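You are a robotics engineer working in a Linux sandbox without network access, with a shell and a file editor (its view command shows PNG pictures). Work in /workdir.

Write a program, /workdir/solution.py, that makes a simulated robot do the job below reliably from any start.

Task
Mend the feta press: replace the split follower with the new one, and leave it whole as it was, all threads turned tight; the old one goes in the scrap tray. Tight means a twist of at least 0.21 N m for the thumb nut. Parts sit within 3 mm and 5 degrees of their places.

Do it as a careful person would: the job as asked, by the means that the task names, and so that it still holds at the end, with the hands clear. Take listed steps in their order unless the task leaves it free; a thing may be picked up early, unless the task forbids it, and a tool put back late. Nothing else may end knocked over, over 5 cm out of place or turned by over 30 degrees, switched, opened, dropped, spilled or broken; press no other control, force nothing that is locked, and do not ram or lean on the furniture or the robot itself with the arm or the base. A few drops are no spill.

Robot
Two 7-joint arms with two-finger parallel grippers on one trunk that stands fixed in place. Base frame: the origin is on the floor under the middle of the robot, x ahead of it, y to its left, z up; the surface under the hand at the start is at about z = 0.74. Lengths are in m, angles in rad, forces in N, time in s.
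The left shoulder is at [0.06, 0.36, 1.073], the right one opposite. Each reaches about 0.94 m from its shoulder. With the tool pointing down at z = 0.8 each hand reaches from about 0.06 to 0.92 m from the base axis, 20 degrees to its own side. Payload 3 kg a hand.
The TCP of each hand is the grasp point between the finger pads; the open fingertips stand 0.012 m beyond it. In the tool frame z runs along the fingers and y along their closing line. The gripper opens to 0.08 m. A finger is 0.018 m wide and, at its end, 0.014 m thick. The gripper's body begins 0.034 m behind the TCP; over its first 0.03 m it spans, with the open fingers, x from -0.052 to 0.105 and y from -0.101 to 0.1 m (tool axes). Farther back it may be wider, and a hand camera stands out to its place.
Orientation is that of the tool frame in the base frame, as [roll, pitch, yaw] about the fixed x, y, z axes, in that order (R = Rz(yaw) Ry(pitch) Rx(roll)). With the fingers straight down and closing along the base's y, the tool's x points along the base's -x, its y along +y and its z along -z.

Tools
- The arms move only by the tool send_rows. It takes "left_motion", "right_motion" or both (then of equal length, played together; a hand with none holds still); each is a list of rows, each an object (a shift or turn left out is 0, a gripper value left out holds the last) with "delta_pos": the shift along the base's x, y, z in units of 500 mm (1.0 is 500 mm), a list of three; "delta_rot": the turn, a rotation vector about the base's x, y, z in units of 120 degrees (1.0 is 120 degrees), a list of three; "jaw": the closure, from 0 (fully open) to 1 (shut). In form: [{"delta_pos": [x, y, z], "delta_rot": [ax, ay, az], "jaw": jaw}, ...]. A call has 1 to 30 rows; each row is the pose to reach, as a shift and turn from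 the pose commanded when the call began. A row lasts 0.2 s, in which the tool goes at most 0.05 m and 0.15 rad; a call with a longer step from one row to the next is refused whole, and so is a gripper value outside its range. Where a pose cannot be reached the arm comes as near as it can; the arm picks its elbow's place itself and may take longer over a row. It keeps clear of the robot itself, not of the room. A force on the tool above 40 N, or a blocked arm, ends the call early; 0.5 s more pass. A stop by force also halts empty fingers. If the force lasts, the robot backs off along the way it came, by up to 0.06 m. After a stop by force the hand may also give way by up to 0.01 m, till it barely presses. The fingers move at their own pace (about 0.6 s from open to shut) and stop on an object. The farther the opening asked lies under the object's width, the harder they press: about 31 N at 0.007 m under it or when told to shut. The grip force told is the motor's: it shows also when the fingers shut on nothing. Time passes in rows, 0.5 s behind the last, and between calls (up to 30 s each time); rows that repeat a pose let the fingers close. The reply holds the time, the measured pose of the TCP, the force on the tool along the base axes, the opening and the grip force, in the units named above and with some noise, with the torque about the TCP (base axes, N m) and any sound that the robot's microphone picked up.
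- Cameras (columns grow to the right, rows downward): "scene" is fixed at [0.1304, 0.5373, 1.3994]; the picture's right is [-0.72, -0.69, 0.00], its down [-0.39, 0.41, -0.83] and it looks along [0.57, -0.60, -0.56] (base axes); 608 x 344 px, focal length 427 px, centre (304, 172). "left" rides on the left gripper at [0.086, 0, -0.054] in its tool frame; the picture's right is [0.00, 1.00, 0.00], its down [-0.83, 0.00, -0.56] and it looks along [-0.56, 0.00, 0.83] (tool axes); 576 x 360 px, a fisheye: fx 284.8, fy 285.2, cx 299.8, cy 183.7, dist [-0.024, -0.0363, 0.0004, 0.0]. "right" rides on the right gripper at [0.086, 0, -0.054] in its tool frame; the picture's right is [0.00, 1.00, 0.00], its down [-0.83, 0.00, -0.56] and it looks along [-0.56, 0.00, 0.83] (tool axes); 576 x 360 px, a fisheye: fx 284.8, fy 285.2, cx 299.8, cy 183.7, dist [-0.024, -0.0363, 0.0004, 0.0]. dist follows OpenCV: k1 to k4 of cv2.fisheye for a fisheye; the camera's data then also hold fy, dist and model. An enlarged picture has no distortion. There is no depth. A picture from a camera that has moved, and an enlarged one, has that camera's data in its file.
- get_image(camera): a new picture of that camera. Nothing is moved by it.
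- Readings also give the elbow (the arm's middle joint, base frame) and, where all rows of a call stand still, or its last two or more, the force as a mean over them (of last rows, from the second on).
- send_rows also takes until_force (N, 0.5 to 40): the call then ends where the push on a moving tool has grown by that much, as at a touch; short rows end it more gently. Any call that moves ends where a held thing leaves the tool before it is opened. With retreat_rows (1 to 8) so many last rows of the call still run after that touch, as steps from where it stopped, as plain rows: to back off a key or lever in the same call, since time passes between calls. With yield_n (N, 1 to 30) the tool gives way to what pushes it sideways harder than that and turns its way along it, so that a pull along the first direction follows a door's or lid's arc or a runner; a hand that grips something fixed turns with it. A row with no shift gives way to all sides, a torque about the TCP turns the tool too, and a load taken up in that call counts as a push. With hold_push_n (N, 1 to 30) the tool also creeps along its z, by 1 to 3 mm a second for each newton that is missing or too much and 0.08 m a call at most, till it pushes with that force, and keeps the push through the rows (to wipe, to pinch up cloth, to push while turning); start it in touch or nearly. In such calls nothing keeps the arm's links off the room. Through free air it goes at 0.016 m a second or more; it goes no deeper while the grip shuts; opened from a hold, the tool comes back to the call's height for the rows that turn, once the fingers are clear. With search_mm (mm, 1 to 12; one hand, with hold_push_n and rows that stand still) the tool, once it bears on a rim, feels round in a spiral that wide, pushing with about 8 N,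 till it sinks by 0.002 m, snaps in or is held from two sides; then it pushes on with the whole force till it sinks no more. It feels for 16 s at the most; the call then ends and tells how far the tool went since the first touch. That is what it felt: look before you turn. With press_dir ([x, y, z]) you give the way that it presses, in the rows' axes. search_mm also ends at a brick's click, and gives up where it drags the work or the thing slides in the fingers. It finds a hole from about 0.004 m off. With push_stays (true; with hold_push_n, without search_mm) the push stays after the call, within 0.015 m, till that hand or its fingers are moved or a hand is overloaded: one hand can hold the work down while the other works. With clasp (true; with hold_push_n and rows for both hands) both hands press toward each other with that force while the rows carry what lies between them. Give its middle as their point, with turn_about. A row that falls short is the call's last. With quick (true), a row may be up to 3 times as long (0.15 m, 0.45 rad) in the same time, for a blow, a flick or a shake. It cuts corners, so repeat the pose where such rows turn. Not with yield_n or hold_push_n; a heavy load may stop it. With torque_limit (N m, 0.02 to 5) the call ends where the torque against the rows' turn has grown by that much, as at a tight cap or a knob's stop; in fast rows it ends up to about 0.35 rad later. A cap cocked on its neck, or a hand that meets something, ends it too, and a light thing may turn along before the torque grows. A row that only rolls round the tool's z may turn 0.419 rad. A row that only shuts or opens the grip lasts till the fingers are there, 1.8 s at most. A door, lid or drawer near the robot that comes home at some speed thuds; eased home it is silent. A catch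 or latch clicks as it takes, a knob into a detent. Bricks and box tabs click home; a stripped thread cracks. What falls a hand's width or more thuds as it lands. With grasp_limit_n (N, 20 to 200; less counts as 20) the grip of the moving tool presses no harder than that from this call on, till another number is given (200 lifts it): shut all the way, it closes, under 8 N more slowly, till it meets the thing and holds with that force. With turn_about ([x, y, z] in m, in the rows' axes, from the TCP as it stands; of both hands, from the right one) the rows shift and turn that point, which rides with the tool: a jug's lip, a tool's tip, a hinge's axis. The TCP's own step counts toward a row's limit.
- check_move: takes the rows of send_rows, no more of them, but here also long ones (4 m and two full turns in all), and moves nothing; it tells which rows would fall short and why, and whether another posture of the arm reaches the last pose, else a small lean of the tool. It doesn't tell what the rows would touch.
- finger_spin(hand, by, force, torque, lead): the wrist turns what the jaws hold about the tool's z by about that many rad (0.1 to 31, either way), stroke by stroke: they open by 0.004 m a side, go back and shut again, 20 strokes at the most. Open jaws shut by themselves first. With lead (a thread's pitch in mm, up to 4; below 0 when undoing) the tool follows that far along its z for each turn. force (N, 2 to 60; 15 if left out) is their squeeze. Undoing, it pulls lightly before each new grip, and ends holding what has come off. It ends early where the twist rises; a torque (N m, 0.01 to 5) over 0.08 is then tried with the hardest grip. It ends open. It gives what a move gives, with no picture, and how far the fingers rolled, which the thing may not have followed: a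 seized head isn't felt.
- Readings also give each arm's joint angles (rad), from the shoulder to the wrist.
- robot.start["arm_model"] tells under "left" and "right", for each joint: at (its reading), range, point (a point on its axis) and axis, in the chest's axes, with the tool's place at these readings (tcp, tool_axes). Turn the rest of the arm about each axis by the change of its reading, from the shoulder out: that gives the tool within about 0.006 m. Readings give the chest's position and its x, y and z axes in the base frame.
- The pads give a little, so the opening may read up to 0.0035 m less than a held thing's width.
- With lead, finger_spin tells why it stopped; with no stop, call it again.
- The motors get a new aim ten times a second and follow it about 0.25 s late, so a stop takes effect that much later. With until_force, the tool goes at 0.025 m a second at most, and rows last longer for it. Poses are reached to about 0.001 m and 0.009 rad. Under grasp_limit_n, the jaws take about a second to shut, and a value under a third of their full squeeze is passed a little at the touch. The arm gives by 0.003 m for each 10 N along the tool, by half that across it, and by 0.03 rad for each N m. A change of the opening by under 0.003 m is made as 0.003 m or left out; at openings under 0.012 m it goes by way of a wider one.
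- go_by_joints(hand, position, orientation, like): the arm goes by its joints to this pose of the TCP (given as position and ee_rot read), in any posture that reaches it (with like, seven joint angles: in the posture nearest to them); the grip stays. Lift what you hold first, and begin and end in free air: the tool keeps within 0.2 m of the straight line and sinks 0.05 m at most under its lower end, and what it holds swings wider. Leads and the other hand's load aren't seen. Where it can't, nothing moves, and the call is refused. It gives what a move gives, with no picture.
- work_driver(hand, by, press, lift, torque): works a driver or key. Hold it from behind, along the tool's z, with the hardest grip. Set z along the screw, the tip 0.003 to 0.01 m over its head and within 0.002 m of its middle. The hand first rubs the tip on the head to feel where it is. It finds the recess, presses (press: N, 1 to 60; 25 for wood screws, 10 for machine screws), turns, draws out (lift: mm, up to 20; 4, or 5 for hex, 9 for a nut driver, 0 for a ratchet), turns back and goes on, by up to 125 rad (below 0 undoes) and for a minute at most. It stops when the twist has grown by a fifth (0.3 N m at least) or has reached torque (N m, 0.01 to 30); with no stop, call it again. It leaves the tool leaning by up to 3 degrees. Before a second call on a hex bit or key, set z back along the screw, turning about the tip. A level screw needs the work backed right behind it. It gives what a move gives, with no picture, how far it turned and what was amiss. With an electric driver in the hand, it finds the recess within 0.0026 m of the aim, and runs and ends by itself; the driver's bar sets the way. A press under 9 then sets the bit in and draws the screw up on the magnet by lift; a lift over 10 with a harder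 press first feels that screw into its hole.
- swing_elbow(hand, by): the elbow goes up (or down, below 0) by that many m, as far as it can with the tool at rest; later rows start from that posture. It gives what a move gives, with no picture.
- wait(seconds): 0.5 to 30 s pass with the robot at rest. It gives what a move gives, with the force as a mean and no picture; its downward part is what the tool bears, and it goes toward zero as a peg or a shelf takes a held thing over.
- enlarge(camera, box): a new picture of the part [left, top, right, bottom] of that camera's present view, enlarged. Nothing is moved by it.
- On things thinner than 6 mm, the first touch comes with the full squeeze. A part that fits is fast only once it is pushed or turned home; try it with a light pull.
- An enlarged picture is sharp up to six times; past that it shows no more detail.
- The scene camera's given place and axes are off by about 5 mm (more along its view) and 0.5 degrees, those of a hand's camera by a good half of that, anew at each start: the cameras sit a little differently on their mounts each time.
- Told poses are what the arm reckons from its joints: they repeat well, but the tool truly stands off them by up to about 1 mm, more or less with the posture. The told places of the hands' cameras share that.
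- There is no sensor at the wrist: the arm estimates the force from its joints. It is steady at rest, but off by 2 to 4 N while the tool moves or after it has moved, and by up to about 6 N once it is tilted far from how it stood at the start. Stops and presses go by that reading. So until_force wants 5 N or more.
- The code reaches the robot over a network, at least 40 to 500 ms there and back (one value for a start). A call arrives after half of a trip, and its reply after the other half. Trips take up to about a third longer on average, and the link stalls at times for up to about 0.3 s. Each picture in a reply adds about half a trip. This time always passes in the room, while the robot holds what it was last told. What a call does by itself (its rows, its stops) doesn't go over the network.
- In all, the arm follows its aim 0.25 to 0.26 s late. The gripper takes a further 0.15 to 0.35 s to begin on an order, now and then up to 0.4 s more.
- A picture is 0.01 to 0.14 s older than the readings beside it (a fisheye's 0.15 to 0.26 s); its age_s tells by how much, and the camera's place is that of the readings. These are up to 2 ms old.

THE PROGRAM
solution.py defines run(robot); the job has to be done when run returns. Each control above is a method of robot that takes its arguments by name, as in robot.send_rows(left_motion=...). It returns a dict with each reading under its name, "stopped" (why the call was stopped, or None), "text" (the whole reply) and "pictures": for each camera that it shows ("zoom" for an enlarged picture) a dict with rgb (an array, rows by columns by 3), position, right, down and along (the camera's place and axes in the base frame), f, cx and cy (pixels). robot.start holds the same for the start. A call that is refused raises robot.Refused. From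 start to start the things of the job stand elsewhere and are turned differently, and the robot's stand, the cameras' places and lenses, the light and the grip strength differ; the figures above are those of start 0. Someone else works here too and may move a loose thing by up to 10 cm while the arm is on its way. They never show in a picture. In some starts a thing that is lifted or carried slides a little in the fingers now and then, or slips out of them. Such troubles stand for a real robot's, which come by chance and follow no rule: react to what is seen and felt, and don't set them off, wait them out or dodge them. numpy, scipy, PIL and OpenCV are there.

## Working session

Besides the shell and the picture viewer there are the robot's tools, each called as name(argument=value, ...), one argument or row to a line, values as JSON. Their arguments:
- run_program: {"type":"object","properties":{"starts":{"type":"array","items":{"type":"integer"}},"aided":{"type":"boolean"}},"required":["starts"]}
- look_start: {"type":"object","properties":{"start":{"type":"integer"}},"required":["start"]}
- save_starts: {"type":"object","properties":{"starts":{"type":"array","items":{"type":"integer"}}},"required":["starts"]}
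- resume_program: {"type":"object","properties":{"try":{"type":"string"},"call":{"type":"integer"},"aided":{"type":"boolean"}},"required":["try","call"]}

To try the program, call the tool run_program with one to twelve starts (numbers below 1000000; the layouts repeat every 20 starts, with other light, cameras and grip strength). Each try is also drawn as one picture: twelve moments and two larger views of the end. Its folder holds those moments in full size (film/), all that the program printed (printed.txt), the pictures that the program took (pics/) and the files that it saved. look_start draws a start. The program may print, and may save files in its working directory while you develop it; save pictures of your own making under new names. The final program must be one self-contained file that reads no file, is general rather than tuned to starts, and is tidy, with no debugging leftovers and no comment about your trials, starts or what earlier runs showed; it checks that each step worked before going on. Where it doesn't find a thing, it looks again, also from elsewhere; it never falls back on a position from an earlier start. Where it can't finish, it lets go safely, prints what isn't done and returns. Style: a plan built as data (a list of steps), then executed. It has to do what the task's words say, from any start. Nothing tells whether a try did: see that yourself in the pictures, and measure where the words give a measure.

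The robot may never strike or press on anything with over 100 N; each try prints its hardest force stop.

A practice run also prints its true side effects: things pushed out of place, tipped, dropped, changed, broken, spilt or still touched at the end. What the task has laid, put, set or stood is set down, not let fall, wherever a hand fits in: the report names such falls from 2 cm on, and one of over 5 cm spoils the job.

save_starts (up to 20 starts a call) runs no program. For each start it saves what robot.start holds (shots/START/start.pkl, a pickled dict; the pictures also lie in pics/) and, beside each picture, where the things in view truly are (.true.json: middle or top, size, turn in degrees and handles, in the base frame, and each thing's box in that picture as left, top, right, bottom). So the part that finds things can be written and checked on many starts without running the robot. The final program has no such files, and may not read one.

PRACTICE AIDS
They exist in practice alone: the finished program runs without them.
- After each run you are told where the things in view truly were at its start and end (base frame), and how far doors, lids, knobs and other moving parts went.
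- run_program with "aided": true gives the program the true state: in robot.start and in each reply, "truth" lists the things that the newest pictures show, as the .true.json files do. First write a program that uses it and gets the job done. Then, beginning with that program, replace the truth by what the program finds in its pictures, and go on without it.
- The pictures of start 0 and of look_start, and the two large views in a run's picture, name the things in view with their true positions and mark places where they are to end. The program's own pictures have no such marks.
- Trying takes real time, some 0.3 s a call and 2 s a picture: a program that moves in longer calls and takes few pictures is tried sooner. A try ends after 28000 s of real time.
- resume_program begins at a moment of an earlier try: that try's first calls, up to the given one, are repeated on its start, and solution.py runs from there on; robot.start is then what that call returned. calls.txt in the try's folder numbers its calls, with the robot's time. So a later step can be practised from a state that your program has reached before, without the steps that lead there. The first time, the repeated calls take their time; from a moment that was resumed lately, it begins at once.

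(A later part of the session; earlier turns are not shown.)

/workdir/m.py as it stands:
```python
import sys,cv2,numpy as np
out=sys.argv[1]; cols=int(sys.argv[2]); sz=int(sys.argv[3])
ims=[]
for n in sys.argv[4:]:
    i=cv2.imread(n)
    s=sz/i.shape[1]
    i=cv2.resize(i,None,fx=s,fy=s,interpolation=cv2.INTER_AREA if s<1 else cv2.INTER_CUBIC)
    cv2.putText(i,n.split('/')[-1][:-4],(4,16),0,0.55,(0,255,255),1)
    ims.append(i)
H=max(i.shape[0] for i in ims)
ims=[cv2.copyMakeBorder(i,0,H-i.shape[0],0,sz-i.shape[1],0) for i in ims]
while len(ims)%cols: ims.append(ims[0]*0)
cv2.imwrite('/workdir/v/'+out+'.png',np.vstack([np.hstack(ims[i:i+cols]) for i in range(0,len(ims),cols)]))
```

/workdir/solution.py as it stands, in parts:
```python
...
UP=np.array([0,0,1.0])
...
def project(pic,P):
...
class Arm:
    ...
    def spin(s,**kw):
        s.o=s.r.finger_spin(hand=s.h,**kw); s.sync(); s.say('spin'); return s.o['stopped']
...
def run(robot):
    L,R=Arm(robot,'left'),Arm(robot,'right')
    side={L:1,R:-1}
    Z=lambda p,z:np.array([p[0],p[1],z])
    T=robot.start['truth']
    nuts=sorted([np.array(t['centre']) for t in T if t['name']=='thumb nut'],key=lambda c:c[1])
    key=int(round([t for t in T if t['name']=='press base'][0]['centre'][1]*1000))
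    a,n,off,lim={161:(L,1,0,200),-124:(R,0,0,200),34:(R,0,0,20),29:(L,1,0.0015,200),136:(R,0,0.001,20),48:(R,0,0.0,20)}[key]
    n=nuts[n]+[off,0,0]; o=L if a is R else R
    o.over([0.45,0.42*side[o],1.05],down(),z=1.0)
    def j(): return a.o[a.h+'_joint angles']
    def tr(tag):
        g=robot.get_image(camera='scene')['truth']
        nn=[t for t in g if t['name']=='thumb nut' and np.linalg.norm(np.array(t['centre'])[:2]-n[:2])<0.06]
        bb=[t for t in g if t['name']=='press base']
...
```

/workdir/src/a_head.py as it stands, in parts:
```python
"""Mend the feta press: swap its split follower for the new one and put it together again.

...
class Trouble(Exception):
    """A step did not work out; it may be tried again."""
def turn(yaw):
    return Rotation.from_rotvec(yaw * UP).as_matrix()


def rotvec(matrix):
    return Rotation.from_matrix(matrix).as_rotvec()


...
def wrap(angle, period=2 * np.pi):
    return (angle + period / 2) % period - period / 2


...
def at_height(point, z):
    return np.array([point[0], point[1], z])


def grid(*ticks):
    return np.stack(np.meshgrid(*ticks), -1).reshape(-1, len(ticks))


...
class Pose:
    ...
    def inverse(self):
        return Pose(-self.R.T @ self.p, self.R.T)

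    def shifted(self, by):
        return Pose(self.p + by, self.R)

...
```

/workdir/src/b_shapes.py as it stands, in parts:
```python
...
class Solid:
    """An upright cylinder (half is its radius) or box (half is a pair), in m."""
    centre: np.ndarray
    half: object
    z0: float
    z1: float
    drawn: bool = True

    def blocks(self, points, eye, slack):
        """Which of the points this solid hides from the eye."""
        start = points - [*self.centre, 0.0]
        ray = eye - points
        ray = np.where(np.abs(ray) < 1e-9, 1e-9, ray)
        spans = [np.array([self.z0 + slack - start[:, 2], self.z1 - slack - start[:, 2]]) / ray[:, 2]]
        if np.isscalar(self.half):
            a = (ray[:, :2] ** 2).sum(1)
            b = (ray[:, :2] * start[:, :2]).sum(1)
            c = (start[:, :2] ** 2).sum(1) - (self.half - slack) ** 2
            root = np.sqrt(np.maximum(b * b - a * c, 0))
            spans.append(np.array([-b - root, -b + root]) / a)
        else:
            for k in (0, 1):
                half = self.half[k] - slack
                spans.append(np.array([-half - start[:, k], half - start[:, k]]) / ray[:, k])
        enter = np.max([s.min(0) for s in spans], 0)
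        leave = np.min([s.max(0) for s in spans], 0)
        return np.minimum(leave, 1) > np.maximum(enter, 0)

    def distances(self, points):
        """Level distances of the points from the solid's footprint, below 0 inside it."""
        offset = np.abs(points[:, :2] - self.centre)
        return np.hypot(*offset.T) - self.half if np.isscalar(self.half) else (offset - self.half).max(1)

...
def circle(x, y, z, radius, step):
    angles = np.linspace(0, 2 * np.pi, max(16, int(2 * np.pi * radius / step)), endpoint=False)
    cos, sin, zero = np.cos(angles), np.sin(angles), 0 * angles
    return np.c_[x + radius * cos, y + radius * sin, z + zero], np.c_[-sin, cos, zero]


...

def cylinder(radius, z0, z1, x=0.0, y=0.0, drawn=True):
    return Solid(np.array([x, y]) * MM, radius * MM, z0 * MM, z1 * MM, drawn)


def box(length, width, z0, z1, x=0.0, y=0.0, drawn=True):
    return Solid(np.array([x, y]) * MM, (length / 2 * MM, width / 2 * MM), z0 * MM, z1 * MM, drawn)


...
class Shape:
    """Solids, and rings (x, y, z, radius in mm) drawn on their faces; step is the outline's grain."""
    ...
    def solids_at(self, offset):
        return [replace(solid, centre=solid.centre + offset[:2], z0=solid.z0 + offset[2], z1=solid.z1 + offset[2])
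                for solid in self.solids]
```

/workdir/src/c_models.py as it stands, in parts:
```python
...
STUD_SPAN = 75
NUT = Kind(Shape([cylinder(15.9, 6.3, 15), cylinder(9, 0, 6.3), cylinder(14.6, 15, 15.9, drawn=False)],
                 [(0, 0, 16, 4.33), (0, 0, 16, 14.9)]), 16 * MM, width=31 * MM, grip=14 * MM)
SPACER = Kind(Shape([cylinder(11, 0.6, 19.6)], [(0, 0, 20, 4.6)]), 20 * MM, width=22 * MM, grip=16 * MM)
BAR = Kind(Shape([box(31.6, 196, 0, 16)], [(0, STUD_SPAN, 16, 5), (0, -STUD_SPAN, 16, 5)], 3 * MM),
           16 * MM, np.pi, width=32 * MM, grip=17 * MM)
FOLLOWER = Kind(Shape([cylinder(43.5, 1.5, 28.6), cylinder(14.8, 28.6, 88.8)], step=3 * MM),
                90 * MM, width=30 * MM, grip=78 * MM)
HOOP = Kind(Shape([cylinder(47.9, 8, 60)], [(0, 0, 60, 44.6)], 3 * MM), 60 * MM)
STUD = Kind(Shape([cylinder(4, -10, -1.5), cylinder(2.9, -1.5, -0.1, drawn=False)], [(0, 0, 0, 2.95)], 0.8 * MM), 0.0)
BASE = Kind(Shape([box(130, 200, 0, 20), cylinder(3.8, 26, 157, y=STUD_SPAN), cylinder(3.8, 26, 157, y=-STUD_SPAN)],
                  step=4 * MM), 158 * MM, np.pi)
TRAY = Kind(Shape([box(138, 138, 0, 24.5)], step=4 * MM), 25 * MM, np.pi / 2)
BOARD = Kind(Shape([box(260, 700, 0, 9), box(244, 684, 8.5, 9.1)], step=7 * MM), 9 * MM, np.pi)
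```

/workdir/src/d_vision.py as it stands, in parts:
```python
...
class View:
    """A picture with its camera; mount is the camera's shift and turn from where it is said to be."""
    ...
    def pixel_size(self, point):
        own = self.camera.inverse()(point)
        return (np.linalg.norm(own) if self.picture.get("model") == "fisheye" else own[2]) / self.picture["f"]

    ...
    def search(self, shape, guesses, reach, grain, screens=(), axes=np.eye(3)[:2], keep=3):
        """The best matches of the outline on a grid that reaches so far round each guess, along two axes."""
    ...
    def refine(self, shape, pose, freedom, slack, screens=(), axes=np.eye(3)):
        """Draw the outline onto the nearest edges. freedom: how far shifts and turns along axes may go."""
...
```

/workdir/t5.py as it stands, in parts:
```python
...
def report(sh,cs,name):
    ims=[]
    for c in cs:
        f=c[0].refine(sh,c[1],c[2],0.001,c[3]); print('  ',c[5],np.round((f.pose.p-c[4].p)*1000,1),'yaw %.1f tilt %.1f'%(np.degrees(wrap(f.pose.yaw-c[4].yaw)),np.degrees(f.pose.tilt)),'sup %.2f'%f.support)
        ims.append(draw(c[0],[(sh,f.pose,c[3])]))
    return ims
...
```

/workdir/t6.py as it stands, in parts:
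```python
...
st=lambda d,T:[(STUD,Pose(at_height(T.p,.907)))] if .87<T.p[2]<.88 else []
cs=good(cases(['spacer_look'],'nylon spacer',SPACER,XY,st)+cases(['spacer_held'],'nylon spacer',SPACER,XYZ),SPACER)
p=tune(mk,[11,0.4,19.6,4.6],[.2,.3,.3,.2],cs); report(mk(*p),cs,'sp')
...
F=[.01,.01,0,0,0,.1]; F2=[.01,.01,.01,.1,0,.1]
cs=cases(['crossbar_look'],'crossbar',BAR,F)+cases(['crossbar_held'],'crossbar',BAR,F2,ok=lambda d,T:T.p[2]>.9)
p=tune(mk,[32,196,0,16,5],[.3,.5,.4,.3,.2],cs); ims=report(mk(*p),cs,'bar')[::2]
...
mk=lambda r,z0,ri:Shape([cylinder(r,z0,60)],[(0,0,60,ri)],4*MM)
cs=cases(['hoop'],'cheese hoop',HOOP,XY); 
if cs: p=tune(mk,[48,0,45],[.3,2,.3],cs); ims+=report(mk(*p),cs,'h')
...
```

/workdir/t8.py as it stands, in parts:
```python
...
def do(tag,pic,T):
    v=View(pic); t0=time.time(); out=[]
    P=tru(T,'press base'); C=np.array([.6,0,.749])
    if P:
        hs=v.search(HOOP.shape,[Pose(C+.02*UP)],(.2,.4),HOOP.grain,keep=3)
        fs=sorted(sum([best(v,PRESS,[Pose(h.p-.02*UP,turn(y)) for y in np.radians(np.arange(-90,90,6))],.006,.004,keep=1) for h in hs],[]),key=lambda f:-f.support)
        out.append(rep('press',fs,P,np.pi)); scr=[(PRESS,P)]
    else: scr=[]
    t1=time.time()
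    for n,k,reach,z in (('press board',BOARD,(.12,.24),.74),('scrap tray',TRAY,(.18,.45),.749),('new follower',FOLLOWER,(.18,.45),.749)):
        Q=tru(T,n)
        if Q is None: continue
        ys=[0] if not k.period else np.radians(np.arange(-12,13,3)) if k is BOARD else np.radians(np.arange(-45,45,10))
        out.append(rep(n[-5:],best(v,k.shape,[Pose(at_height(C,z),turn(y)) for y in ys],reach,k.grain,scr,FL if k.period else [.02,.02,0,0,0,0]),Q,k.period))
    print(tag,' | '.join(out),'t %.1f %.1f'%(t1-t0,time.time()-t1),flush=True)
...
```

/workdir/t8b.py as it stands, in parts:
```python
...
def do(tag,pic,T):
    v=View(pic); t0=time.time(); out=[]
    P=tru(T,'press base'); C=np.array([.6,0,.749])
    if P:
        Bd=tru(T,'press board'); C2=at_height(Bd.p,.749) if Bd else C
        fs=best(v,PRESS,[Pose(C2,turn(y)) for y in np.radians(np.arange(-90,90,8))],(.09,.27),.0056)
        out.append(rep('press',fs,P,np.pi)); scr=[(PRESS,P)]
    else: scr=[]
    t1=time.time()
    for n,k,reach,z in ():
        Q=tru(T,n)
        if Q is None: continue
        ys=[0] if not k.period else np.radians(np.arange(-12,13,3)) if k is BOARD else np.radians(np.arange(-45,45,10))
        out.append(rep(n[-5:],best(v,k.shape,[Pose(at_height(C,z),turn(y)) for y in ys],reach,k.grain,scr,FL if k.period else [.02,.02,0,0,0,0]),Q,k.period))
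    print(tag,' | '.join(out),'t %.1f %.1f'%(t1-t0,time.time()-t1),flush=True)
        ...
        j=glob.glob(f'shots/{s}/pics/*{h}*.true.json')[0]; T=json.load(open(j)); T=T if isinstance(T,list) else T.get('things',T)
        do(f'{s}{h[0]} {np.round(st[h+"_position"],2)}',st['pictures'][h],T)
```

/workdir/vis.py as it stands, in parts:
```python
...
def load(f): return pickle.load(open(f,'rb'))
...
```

```bash
cd /workdir; python3 - <<'E'
import pickle
st=pickle.load(open('shots/0/start.pkl','rb'))
print(st.keys()); m=st['arm_model']['left']; print(type(m), m.keys() if isinstance(m,dict) else len(m)); print(str(m)[-700:])
print({k:v for k,v in st['pictures']['left'].items() if k!='rgb'})
s=open('src/b_shapes.py').read()
s=s.replace('''    """An upright cylinder (half is its radius) or box (half is a pair), in m."""''','''    """An upright cylinder (half is its radius, bore that of its hollow) or box (half is a pair), in m."""''')
s=s.replace("    drawn: bool = True\n","    drawn: bool = True\n    bore: float = 0.0\n")
s=s.replace('''        return np.minimum(leave, 1) > np.maximum(enter, 0)
''','''        hidden = np.minimum(leave, 1) > np.maximum(enter, 0)
        if self.bore:
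            at_rim = start + ray * spans[0][1][:, None]
            hidden &= np.maximum(np.hypot(*start[:, :2].T), np.hypot(*at_rim[:, :2].T)) > self.bore
        return hidden
''')
s=s.replace('''def cylinder(radius, z0, z1, x=0.0, y=0.0, drawn=True):
    return Solid(np.array([x, y]) * MM, radius * MM, z0 * MM, z1 * MM, drawn)''','''def cylinder(radius, z0, z1, y=0.0, drawn=True, bore=0.0):
    return Solid(np.array([0.0, y]) * MM, radius * MM, z0 * MM, z1 * MM, drawn, bore * MM)''')
s=s.replace('''def box(length, width, z0, z1, x=0.0, y=0.0, drawn=True):
    return Solid(np.array([x, y]) * MM, (length / 2 * MM, width / 2 * MM), z0 * MM, z1 * MM, drawn)''','''def box(length, width, z0, z1, x=0.0, y=0.0):
    return Solid(np.array([x, y]) * MM, (length / 2 * MM, width / 2 * MM), z0 * MM, z1 * MM)''')
s=s[:s.index('\n\ndef plain')]
open('src/b_shapes.py','w').write(s)
s=open('src/c_models.py').read()
s=s.replace("cylinder(47.9, 8, 60)]","cylinder(47.9, 8, 60, bore=44.6)]")
open('src/c_models.py','w').write(s)
E
python3 m.py a 2 800 runs/008_start12/046*.jpg runs/008_start15/046*.jpg runs/008_start15/051*.jpg runs/008_start12/051*.jpg
```

```text
dict_keys(['stopped', 'text', 'time', 'left_position', 'left_ee_rot', 'left_force', 'left_wrist_torque', 'left_grip_width', 'left_grip_force', 'left_joint angles', 'left_elbow', 'right_position', 'right_ee_rot', 'right_force', 'right_wrist_torque', 'right_grip_width', 'right_grip_force', 'right_joint angles', 'right_elbow', 'chest position', 'chest axes', 'pictures', 'arm_model'])
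<class 'dict'> dict_keys(['at', 'range', 'point', 'axis', 'slides', 'tcp', 'tool_axes'])
96, 0.26616], 'range': [[-2.86234, 2.86234], [-1.72788, 1.72788], [-2.86234, 2.86234], [0.10472, 3.03687], [-2.86234, 2.86234], [-0.57596, 3.12414], [-3.64774, 2.07694]], 'point': [[0.06, 0.36, 0.0], [0.06, 0.36, 0.0], [0.0999, 0.353, 0.3134], [0.1789, 0.3317, 0.3029], [0.554, 0.2308, 0.2453], [0.554, 0.2308, 0.2453], [0.639, 0.2078, 0.1383]], 'axis': [[0.0, 0.0, -1.0], [0.1731, 0.9849, 0.0], [-0.1261, 0.0222, -0.9918], [0.2583, 0.966, -0.0113], [-0.9035, 0.2457, 0.3512], [0.263, 0.9648, 0.0017], [-0.0005, -0.0016, 1.0]], 'slides': [False, False, False, False, False, False, False], 'tcp': [0.639, 0.208, 0.0383], 'tool_axes': [[-1.0, 0.0, -0.0005], [0.0, 1.0, 0.0016], [0.0005, 0.0016, -1.0]]}
{'position': array([0.5533, 0.2072, 1.1648]), 'right': array([0.001 , 1.    , 0.0011]), 'down': array([ 0.826 , -0.0014,  0.5637]), 'along': array([ 5.637e-01,  4.000e-04, -8.260e-01]), 'f': 284.8, 'cx': 299.8, 'cy': 183.7, 'fy': 285.2, 'dist': array([-0.024 , -0.0363,  0.0004,  0.    ]), 'model': 'fisheye', 'age_s': 0.222}Traceback (most recent call last):
  File "<stdin>", line 21, in <module>
ValueError: substring not found
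```

View /workdir/v/a.png

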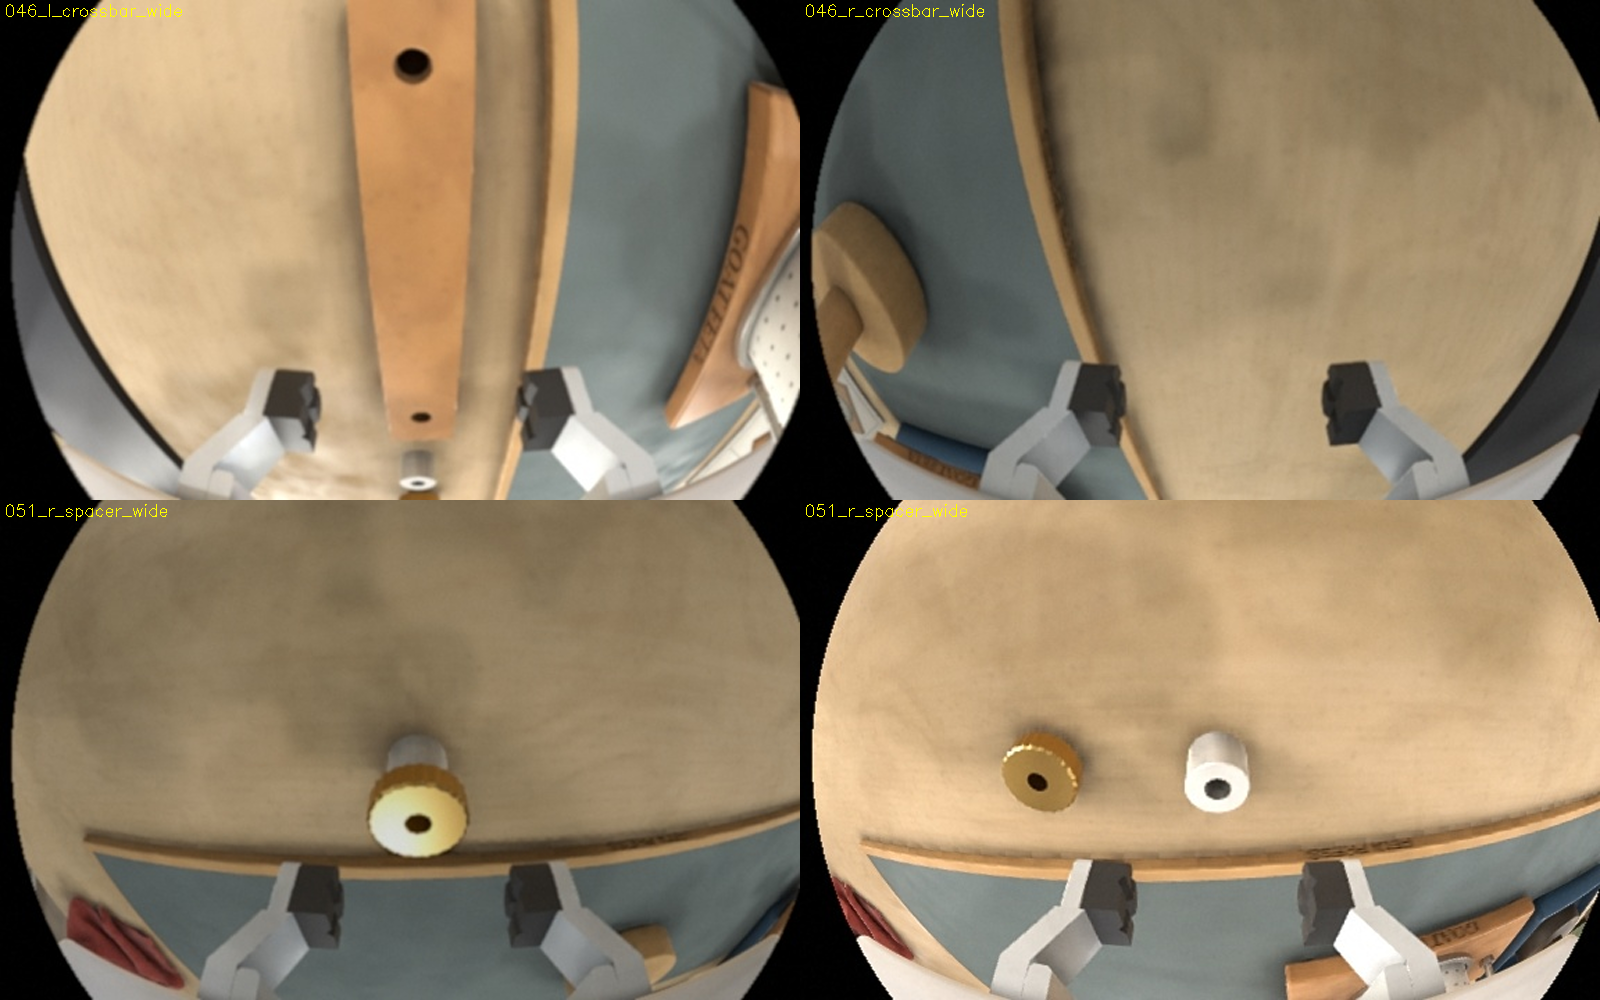

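```bash
cd /workdir; python3 - <<'E'
s=open('src/b_shapes.py').read()
s=s.replace('''    """An upright cylinder (half is its radius) or box (half is a pair), in m."""''','''    """An upright cylinder (half is its radius, bore that of its hollow) or box (half is a pair), in m."""''')
s=s.replace("    drawn: bool = True\n","    drawn: bool = True\n    bore: float = 0.0\n")
s=s.replace('''        return np.minimum(leave, 1) > np.maximum(enter, 0)
''','''        hidden = np.minimum(leave, 1) > np.maximum(enter, 0)
        if self.bore:
            at_rim = start + ray * spans[0][1][:, None]
            hidden &= np.maximum(np.hypot(*start[:, :2].T), np.hypot(*at_rim[:, :2].T)) > self.bore
        return hidden
''')
s=s.replace('''def cylinder(radius, z0, z1, x=0.0, y=0.0, drawn=True):
    return Solid(np.array([x, y]) * MM, radius * MM, z0 * MM, z1 * MM, drawn)''','''def cylinder(radius, z0, z1, y=0.0, drawn=True, bore=0.0):
    return Solid(np.array([0.0, y]) * MM, radius * MM, z0 * MM, z1 * MM, drawn, bore * MM)''')
s=s.replace('''def box(length, width, z0, z1, x=0.0, y=0.0, drawn=True):
    return Solid(np.array([x, y]) * MM, (length / 2 * MM, width / 2 * MM), z0 * MM, z1 * MM, drawn)''','''def box(length, width, z0, z1, x=0.0, y=0.0):
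    return Solid(np.array([x, y]) * MM, (length / 2 * MM, width / 2 * MM), z0 * MM, z1 * MM)''')
open('src/b_shapes.py','w').write(s)
s=open('src/c_models.py').read()
s=s.replace("cylinder(47.9, 8, 60)]","cylinder(47.9, 8, 60, bore=44.6)]")
open('src/c_models.py','w').write(s)
E
cat > src/e_arm.py <<'E'


# ---------------------------------------------------------------- moving

FULL_OPENING = 0.08
FINGERTIP = 0.012
REACH = 0.83


def down(yaw=0.0):
    """The tool pointing down; at yaw 0 its camera is on the robot's side."""
    return turn(yaw) @ np.diag([-1.0, 1.0, -1.0])


def hand_shape(opening):
    """Fingers and palm in the tool's frame, as they stand in the camera's way."""
    half = opening / 2 / MM
    return Shape([box(20, 16, -10, 12.5, y=side * (half + 7.5)) for side in (1, -1)]
                 + [box(24, 30, -40, -10, y=side * (half + 16)) for side in (1, -1)]
                 + [box(66, 202, -64, -34)])


def hand_points(opening):
    """Points on the hand's underside, in the tool's frame."""
    half = opening / 2 / MM
    finger = np.vstack([grid([-9, 0, 9], half + np.array([0, 7, 14]), [12]),
                        grid([-11, 0, 11], half + np.array([8, 18, 28]), [-12])])
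    return MM * np.vstack([finger, finger * [1, -1, 1],
                           grid(np.linspace(-33, 33, 9), np.linspace(-101, 101, 26), [-34]),
                           grid(np.linspace(-52, 105, 21), np.linspace(-30, 30, 8), [-34])])


class Arm:
    """One arm with its camera. aim is the pose last commanded; grip is the held thing's pose in the tool."""

    def __init__(self, robot, hand):
        self.robot, self.hand, self.reply = robot, hand, robot.start
        self.side = 1 if hand == "left" else -1
        model = robot.start["arm_model"][hand]
        self.shoulder = np.array(model["point"][0])
        self.wrist_middle = np.mean(model["range"][6])
        self.aim = self.tool
        self.lens = robot.start["pictures"][hand]
        self.camera = self.tool.inverse() * View(self.lens).camera
        self.mount = np.zeros(6)
        self.held = self.grip = None

    def read(self, name):
        return np.array(self.reply[f"{self.hand}_{name}"])

    @property
    def tool(self):
        return Pose(self.read("position"), Rotation.from_euler("xyz", self.read("ee_rot")).as_matrix())

    @property
    def opening(self):
        return float(self.read("grip_width"))

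    @property
    def yaw(self):
        return wrap(self.aim.yaw + np.pi)

    @property
    def middle_yaw(self):
        """The yaw at which the wrist joint stands in the middle of its range."""
        return self.yaw + self.side * (self.wrist_middle - self.read("joint angles")[6])

    def send(self, steps, opening=None, **options):
        """One call: first the fingers, then the (shift, turn) steps from the aim. Returns why it fell short."""
        rows = [] if opening is None else [{"jaw": float(np.clip(1 - opening / FULL_OPENING, 0, 1))}]
        rows += [{"delta_pos": (shift / 0.5).tolist(), "delta_rot": (swing / np.radians(120)).tolist()}
                 for shift, swing in steps]
        self.reply = self.robot.send_rows(**{f"{self.hand}_motion": rows}, **options)
        if steps:
            self.aim = Pose(self.aim.p + steps[-1][0], spin(steps[-1][1]) @ self.aim.R)
        stopped = self.reply["stopped"]
        if not stopped and np.linalg.norm(self.tool.p - self.aim.p) > 5 * MM:
            stopped = "the hand fell short of its aim"
        if stopped:
            self.aim = self.tool
        return stopped

    def go(self, target, opening=None, step=0.04, **options):
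        """Move straight to the target, turning the way that the wrist joint allows."""
        start = self.aim
        change = target.R @ start.R.T
        twist = np.arctan2(change[1, 0] - change[0, 1], change[0, 0] + change[1, 1])
        spare = self.middle_yaw - self.yaw
        twist = spare + wrap(twist - spare)
        shift, swing = target.p - start.p, rotvec(change @ turn(-twist))
        count = int(np.ceil(max(1, np.linalg.norm(shift) / step, (abs(twist) + np.linalg.norm(swing)) / 0.14)))
        path = [Pose(start.p + share * shift, spin(share * swing) @ turn(share * twist) @ start.R)
                for share in np.arange(1, count + 1) / count]
        for first in range(0, count, 22):
            steps = [(pose.p - self.aim.p, rotvec(pose.R @ self.aim.R.T)) for pose in path[first:first + 22]]
            steps += steps[-1:] * (first + 22 >= count)
            stopped = self.send(steps, None if first else opening, **options)
            if stopped:
                return stopped
        return None

    def move(self, target, opening=None, **options):
        """As go, where nothing ought to be met."""
        stopped = self.go(target, opening, **options)
        if stopped:
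            raise Trouble(f"the {self.hand} hand was stopped: {stopped}")

    def rise(self, by, **options):
        self.move(self.aim.shifted(by * UP), **options)

    def settle(self, target, tolerance=0.4 * MM):
        """Move to the target and trim away what the joints' readings show to be left."""
        for _ in range(3):
            self.move(target)
            miss, skew = self.tool.p - target.p, rotvec(self.tool.R @ target.R.T)
            if np.hypot(*miss[:2]) < tolerance and np.linalg.norm(skew) < 0.012:
                return
            self.aim = Pose(target.p + 0.7 * miss, spin(0.7 * skew) @ target.R)
        self.aim = target

    def roll(self, by, rise=0.0, opening=None, rate=0.4, **options):
        """Turn about the tool's own axis, anticlockwise as seen from above."""
        count = int(np.ceil(abs(by) / rate)) or 1
        axis = -self.aim.R[:, 2]
        return self.send([(share * rise * axis, share * by * axis) for share in np.arange(1, count + 1) / count],
                         opening, **options)

    def fingers(self, opening, **options):
        self.send([], opening, **options)

    def twist(self):
        """The steady torque about the upright."""
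        readings = []
        for _ in range(3):
            self.reply = self.robot.wait(seconds=0.5)
            readings.append(self.read("wrist_torque")[2])
        return float(np.mean(readings))

    def look(self):
        return View(self.robot.get_image(camera=self.hand)["pictures"][self.hand], self.mount)

    def look_closely(self, points, margin):
        """An enlarged view of the points and so much round them, or None if they are out of sight."""
        camera = self.tool * self.camera
        axes = dict(zip(("right", "down", "along"), camera.R.T))
        wide = View({**self.lens, "position": camera.p, **axes}, self.mount)
        pixels, border = wide.project(points), margin / wide.pixel_size(points.mean(0))
        low, high = pixels.min(0) - border, pixels.max(0) + border
        middle, half = (low + high) / 2, max(40, (high - low).max() / 2)
        size = wide.picture["rgb"].shape[1::-1]
        low, high = np.maximum(middle - half, 0), np.minimum(middle + half, size)
        if (high - low).min() < 40:
            return None
        reply = self.robot.enlarge(camera=self.hand, box=[int(edge) for edge in (*low, *high)])
        return View(reply["pictures"]["zoom"], self.mount)

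    def calibrate(self, views, points, height):
        """Correct the camera's mount from views of one point of known height, seen at these places."""
        rows, misses = [], []
        for view, point in zip(views, points):
            ray = (point - view.eye) / np.linalg.norm(point - view.eye)
            weight = (np.eye(3) - np.outer(ray, ray)) / (0.25 * MM) + np.outer(ray, ray) / MM
            swing = np.cross(np.eye(3), view.camera.inverse()(point)).T
            rows.append(weight @ np.c_[view.camera.R, view.camera.R @ swing, -np.eye(3)])
            misses.append(-weight @ point)
        prior = np.diag([1 / 0.003] * 3 + [1 / 0.005] * 3 + [0, 0, 1 / 0.0003])
        matrix = np.vstack([*rows, prior])
        wanted = np.concatenate([*misses, prior @ np.r_[-self.mount, 0, 0, height]])
        solution = np.linalg.lstsq(matrix, wanted, rcond=None)[0]
        if np.abs(matrix @ solution - wanted).max() > 8:
            raise Trouble(f"the {self.hand} camera's views do not agree")
        self.mount = self.mount + solution[:6]
        return solution[6:]
E
cat > src/f_scene.py <<'E'


# ---------------------------------------------------------------- what is known of the things

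TABLE = 0.74
SIDES = {"left": 1, "right": -1}
GOOD_FIT = 0.5
FLAT = [0.02, 0.02, 0, 0, 0, 0.2]
FREE = [0.01, 0.01, 0.004, 0.04, 0.04, 0.1]
IN_HAND = [0.006, 0.002, 0.006, 0.01, 0.1, 0.02]


@dataclass(eq=False)
class Thing:
    """seat: its place on the press's base. berth: how far to the press's left it is set aside."""
    name: str
    kind: Kind
    seat: np.ndarray = None
    seated: bool = False
    berth: float = 0.0
    pose: Pose = None

    @property
    def middle(self):
        return self.pose(self.kind.height / 2 * UP)


class Scene:
    def __init__(self):
        def part(name, kind, y, z, **more):
            return Thing(name, kind, np.array([0.0, y, z]) * MM, **{"seated": True, **more})

        self.board, self.base, self.tray = Thing("board", BOARD), Thing("press", BASE), Thing("scrap tray", TRAY)
        self.hoop = part("hoop", HOOP, 0, 20)
        self.studs = {name: part(f"{name} stud", STUD, side * STUD_SPAN, 158) for name, side in SIDES.items()}
        parts = [part("split follower", FOLLOWER, 0, 20, berth=0.3),
                 part("new follower", FOLLOWER, 0, 20, berth=-0.3, seated=False),
                 part("crossbar", BAR, 0, 110)]
        for name, side in SIDES.items():
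            parts += [part(f"{name} spacer", SPACER, side * STUD_SPAN, 126, berth=side * 0.16),
                      part(f"{name} nut", NUT, side * STUD_SPAN, 146, berth=side * 0.24)]
        self.parts = {thing.name: thing for thing in parts}

    @property
    def assembled(self):
        return [thing for thing in (self.hoop, *self.parts.values()) if thing.seated]

    @property
    def top(self):
        """The height that a hand or its load must clear to pass over the press."""
        return TABLE + BOARD.height + BASE.height + NUT.height

    def seat_of(self, thing):
        return self.base.pose * Pose(thing.seat)

    def put(self, thing, pose):
        """Note where a thing is; what sits on the press goes with it."""
        if thing is self.base:
            pose = Pose(pose.p, turn(wrap(pose.yaw, np.pi)))
            for part in (*self.assembled, *self.studs.values()):
                height = pose(part.seat)[2] if part.pose is None else part.pose.p[2]
                part.pose = Pose(at_height(pose(part.seat), height), pose.R)
        thing.pose = pose

    def shape_of(self, thing):
        if thing is not self.base:
            return thing.kind.shape
        solids = [solid for part in self.assembled for solid in part.kind.shape.solids_at(part.seat)]
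        return replace(BASE.shape, solids=BASE.shape.solids + solids)

    def others(self, thing):
        """Everything of known place that stands above the board, but for this thing."""
        own = [thing, *(self.assembled if thing is self.base else ())]
        return [other for other in (self.base, self.hoop, self.tray, *self.parts.values())
                if other.pose is not None and other not in own]

    def screens(self, arm, thing):
        if arm.held:
            arm.held.pose = arm.tool * arm.grip
        return [(hand_shape(arm.opening), arm.tool)] + [
            (other.kind.shape, other.pose) for other in self.others(thing) if other is not self.tray]

    def clearance(self, points, thing):
        return min(other.kind.shape.clearance(other.pose.inverse()(points)) for other in self.others(thing))

    def floor(self, point, thing):
        """The height on which a loose thing rests at this point."""
        if thing is self.board:
            return TABLE
        for ground, thickness in ((self.base, 20 * MM), (self.tray, 4 * MM), (self.board, BOARD.height)):
            if ground.pose is not None and ground is not thing and (ground is self.board or thing.seat is not None):
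                if ground.kind.shape.solids[0].distances(ground.pose.inverse()(point[None]))[0] < 0:
                    return ground.pose.p[2] + thickness
        return TABLE

    def grounded(self, thing, pose, eye):
        """The pose slid along the line of sight until the thing stands on something."""
        ray = pose(thing.kind.height / 2 * UP) - eye
        return pose.shifted(ray * (self.floor(pose.p, thing) - pose.p[2]) / ray[2])

    def seek(self, arm, thing, centre, reach, yaw=0.0, spread=np.pi):
        """Search a wide picture round the centre, and check the likely places in an enlarged one."""
        view, kind = arm.look(), thing.kind
        shape, screens = self.shape_of(thing), self.screens(arm, thing)
        size = max(np.max(solid.half) for solid in shape.solids)
        spread = min(spread, kind.period / 2)
        yaws = yaw + np.linspace(-spread, spread, 2 * int(np.ceil(spread * size / (2.5 * kind.grain))) + 1)
        guesses = [Pose(at_height(centre, self.floor(centre, thing)), turn(angle)) for angle in yaws]
        freedom = np.multiply(FLAT, [1, 1, 1, 1, 1, kind.period > 0])
        fits = [view.refine(shape, self.grounded(thing, pose, view.eye), freedom, 1.5 * kind.grain, screens)
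                for pose in view.search(shape, guesses, reach, kind.grain, screens, keep=6)]
        tried = [other.pose.p for other in self.others(thing) if other.kind is kind]
        for fit in sorted(fits, key=lambda fit: -fit.support):
            if fit.support > GOOD_FIT and all(gap(fit.pose.p, point) > size / 2 for point in tried):
                tried.append(fit.pose.p)
                if self.gauge(arm, thing, fit.pose):
                    return True
        return False

    def measure(self, arm, thing, guesses, freedom, reach, axes=np.eye(3), plane=(0, 1)):
        """Fit the thing in an enlarged picture, within reach of the guesses. Returns view and fit, or None."""
        shape, screens = self.shape_of(thing), self.screens(arm, thing)
        view = arm.look_closely(shape.outline(guesses[0], arm.tool(arm.camera.p), coarse=2.5)[0], reach + 2 * MM)
        if view is None:
            return None
        freedom = np.multiply(freedom, [1, 1, 1, 1, 1, thing.kind.period > 0])
        grain = min(0.7 * shape.step, 2 * MM)
        fits = [view.refine(shape, pose, freedom, 2 * grain, screens, axes)
                for pose in view.search(shape, guesses, reach, grain, screens, axes[list(plane)], keep=2)]
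        fit = max(fits, key=lambda fit: fit.support, default=None)
        return (view, fit) if fit and fit.support > GOOD_FIT else None

    def gauge(self, arm, thing, guess=None, reach=0.01):
        """Measure a standing thing near where it is thought to be, and note its pose."""
        guess = guess or thing.pose
        guesses = [Pose(guess.p, turn(guess.yaw + skew)) for skew in ([0, -0.04, 0.04] if thing.kind.period else [0])]
        seen = self.measure(arm, thing, guesses, FREE if thing.kind.grip else FLAT, reach)
        if seen:
            self.put(thing, seen[1].pose)
        return seen is not None

    def gauge_held(self, arm):
        """Measure how the held thing sits between the fingers."""
        tool = arm.tool
        for leans, reach in (([0], 0.004), ([0, -0.1, 0.1, -0.2, 0.2, -0.35, 0.35], 0.015)):
            guesses = [tool * Pose(np.zeros(3), spin([0, lean, 0])) * arm.grip for lean in leans]
            seen = self.measure(arm, arm.held, guesses, IN_HAND, reach, tool.R.T, (0, 2))
            if seen:
                arm.held.pose, arm.grip = seen[1].pose, tool.inverse() * seen[1].pose
                return True
        return False
E
cat > src/g_job.py <<'E'


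# ---------------------------------------------------------------- the work

PITCH = 1.25 * MM
THREAD_LENGTH = 7 * MM
STROKE = 4.0
NUT_OPENING = NUT.width + 12 * MM
TIGHT = 0.21
TOUCH = 6
CALIBRATION_VIEWS = [(2.1, 0.025, 0), (0.7, 0.025, 0), (-0.7, 0.025, 0), (-2.1, 0.025, 0),
                     (-1.0, 0.08, 0.04), (1.0, 0.14, -0.04)]
LOOKOUTS = np.array([(0, 0), (0, 1), (0, -1), (-1, 0), (-1, 1), (-1, -1), (1, 0), (1, 1), (1, -1), (0, 2), (0, -2)])
PROBES = [(0, 0), (0, 0), (1, 0), (-1, 0), (0, 1), (0, -1), (1.4, 1.4), (-1.4, -1.4), (1.4, -1.4), (-1.4, 1.4)]


class Job:
    def __init__(self, robot):
        self.scene = Scene()
        self.arms = {hand: Arm(robot, hand) for hand in SIDES}
        self.arm = self.arms["left"]
        self.blocked = []

    # -------- getting about

    def cruise(self, arm):
        """The least height of the TCP at which the hand and its load pass over everything."""
        return self.scene.top + 0.02 + max(FINGERTIP, arm.held.kind.grip if arm.held else 0)

    def travel(self, arm, target, opening=None):
        """Go up, across and down to the target."""
        turning = np.linalg.norm(rotvec(target.R @ arm.aim.R.T)) > 0.1
        if turning or gap(arm.aim.p, target.p) > 0.015:
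            if arm.aim.p[2] < self.cruise(arm) - MM:
                arm.rise(self.cruise(arm) - arm.aim.p[2])
            if target.p[2] < self.cruise(arm) - MM:
                arm.move(Pose(at_height(target.p, self.cruise(arm)), target.R), opening)
                opening = None
        arm.move(target, opening)

    def rest(self, arm):
        home = Pose(np.array([0.42, arm.side * 0.46, 1.05]), down())
        if gap(arm.aim.p, home.p) > 0.01:
            self.travel(arm, home)

    def use(self, arm):
        """Make room for this arm."""
        for other in self.arms.values():
            if other is not arm:
                self.rest(other)
        self.arm = arm
        return arm

    def nearest(self, *points):
        return min(self.arms.values(), key=lambda arm: max(gap(arm.shoulder, point) for point in points))

    def roomy_yaw(self, arm, thing, pose):
        """The tool's yaw that leaves the hand most room when it holds the thing at this pose."""
        if thing.kind is BAR:
            return wrap(pose.yaw, np.pi) - arm.side * np.pi / 2
        points, place = hand_points(self.wide(thing)), pose(thing.kind.grip * UP)

        def merit(yaw):
            return min(self.scene.clearance(Pose(place, down(yaw))(points), thing), 0.02) - 0.003 * abs(yaw)

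        return max(arm.side * np.arange(-2.0, 1.05, 0.1), key=merit)

    @staticmethod
    def wide(thing):
        return thing.kind.width + 0.02

    # -------- finding things

    def find(self, arm, thing):
        """Look for a thing that isn't where it was thought to be, from one place after another."""
        scene = self.scene
        if thing.seated:
            self.find(arm, scene.base)
            if thing.name not in scene.parts or scene.gauge(arm, thing):
                return
            thing.seated = False
        behind = -0.03 if arm.held and arm.held.kind is FOLLOWER else 0.06
        last = thing.pose
        for offset in LOOKOUTS * 0.16:
            centre = last.p + [*offset, 0]
            lookout = at_height(centre - [behind, 0, 0], self.cruise(arm) + 0.06)
            if gap(lookout, arm.shoulder) < REACH and 0.25 < lookout[0] < scene.board.pose.p[0] + 0.15:
                self.travel(arm, Pose(lookout, down()))
                if scene.seek(arm, thing, centre, 0.13, last.yaw):
                    return
        raise Trouble(f"the {thing.name} was not found")

    def stays(self, arm, thing):
        """Look at the thing: is it still where the hand is making for?"""
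        before = thing.pose.p
        if not self.scene.gauge(arm, thing):
            self.find(arm, thing)
            return False
        return gap(before, thing.pose.p) < 4 * MM

    def sight(self, arm, thing, offset, yaw):
        """Measure a thing from where it lies at this offset in the tool's frame, until it keeps its place."""
        for _ in range(5):
            self.travel(arm, Pose(thing.pose(thing.kind.height * UP) - down(yaw) @ offset, down(yaw)))
            if self.stays(arm, thing):
                return
        raise Trouble(f"the {thing.name} could not be measured")

    # -------- taking and setting down

    def approach(self, arm, thing, yaw=None):
        """Bring the open fingers round the thing, following it if it has been moved."""
        for _ in range(6):
            if gap(arm.shoulder, thing.pose.p) > REACH:
                raise Trouble(f"the {thing.name} is out of the {arm.hand} hand's reach")
            grip = self.grip_pose(arm, thing, yaw)
            self.travel(arm, Pose(at_height(grip.p, thing.pose.p[2] + thing.kind.height + 0.04), grip.R),
                        self.wide(thing))
            if not self.stays(arm, thing):
                continue
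            yaw_now = None if thing.kind is BAR else arm.yaw
            if arm.go(self.grip_pose(arm, thing, yaw_now), step=0.005, until_force=8):
                arm.rise(0.03)
            elif self.stays(arm, thing):
                arm.settle(self.grip_pose(arm, thing, yaw_now), 0.6 * MM)
                return
            else:
                arm.rise(0.04)
        raise Trouble(f"the fingers did not get round the {thing.name}")

    def grip_pose(self, arm, thing, yaw=None):
        yaw = self.roomy_yaw(arm, thing, thing.pose) if yaw is None else yaw
        return Pose(thing.pose(thing.kind.grip * UP), down(yaw))

    def pick(self, arm, thing):
        """Take the thing and lift it clear."""
        self.approach(arm, thing)
        arm.fingers(0, grasp_limit_n=200)
        if abs(arm.opening - thing.kind.width) > 4 * MM:
            raise Trouble(f"the fingers missed the {thing.name}")
        arm.held, arm.grip = thing, arm.tool.inverse() * thing.pose
        arm.grip.p[1] = 0.0
        if thing.seated:
            thing.seated = False
            arm.rise(self.entry(thing) - thing.pose.p[2] + 0.008, step=0.006)
        arm.rise(0.015, step=0.01)
        self.check_hold(arm)

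    def check_hold(self, arm):
        if abs(arm.opening - arm.held.kind.width) > 4 * MM or not self.scene.gauge_held(arm):
            raise Trouble(f"the {arm.held.name} is not in the hand as it should be")

    def carrying(self, arm, place, yaw):
        """The tool's pose, near this yaw, that stands the held thing upright at the place."""
        rotation = down(yaw)
        lean = np.cross(rotation @ arm.grip.R[:, 2], UP)
        if np.linalg.norm(lean) > (0.005 if arm.held.kind is BAR else 0.025):
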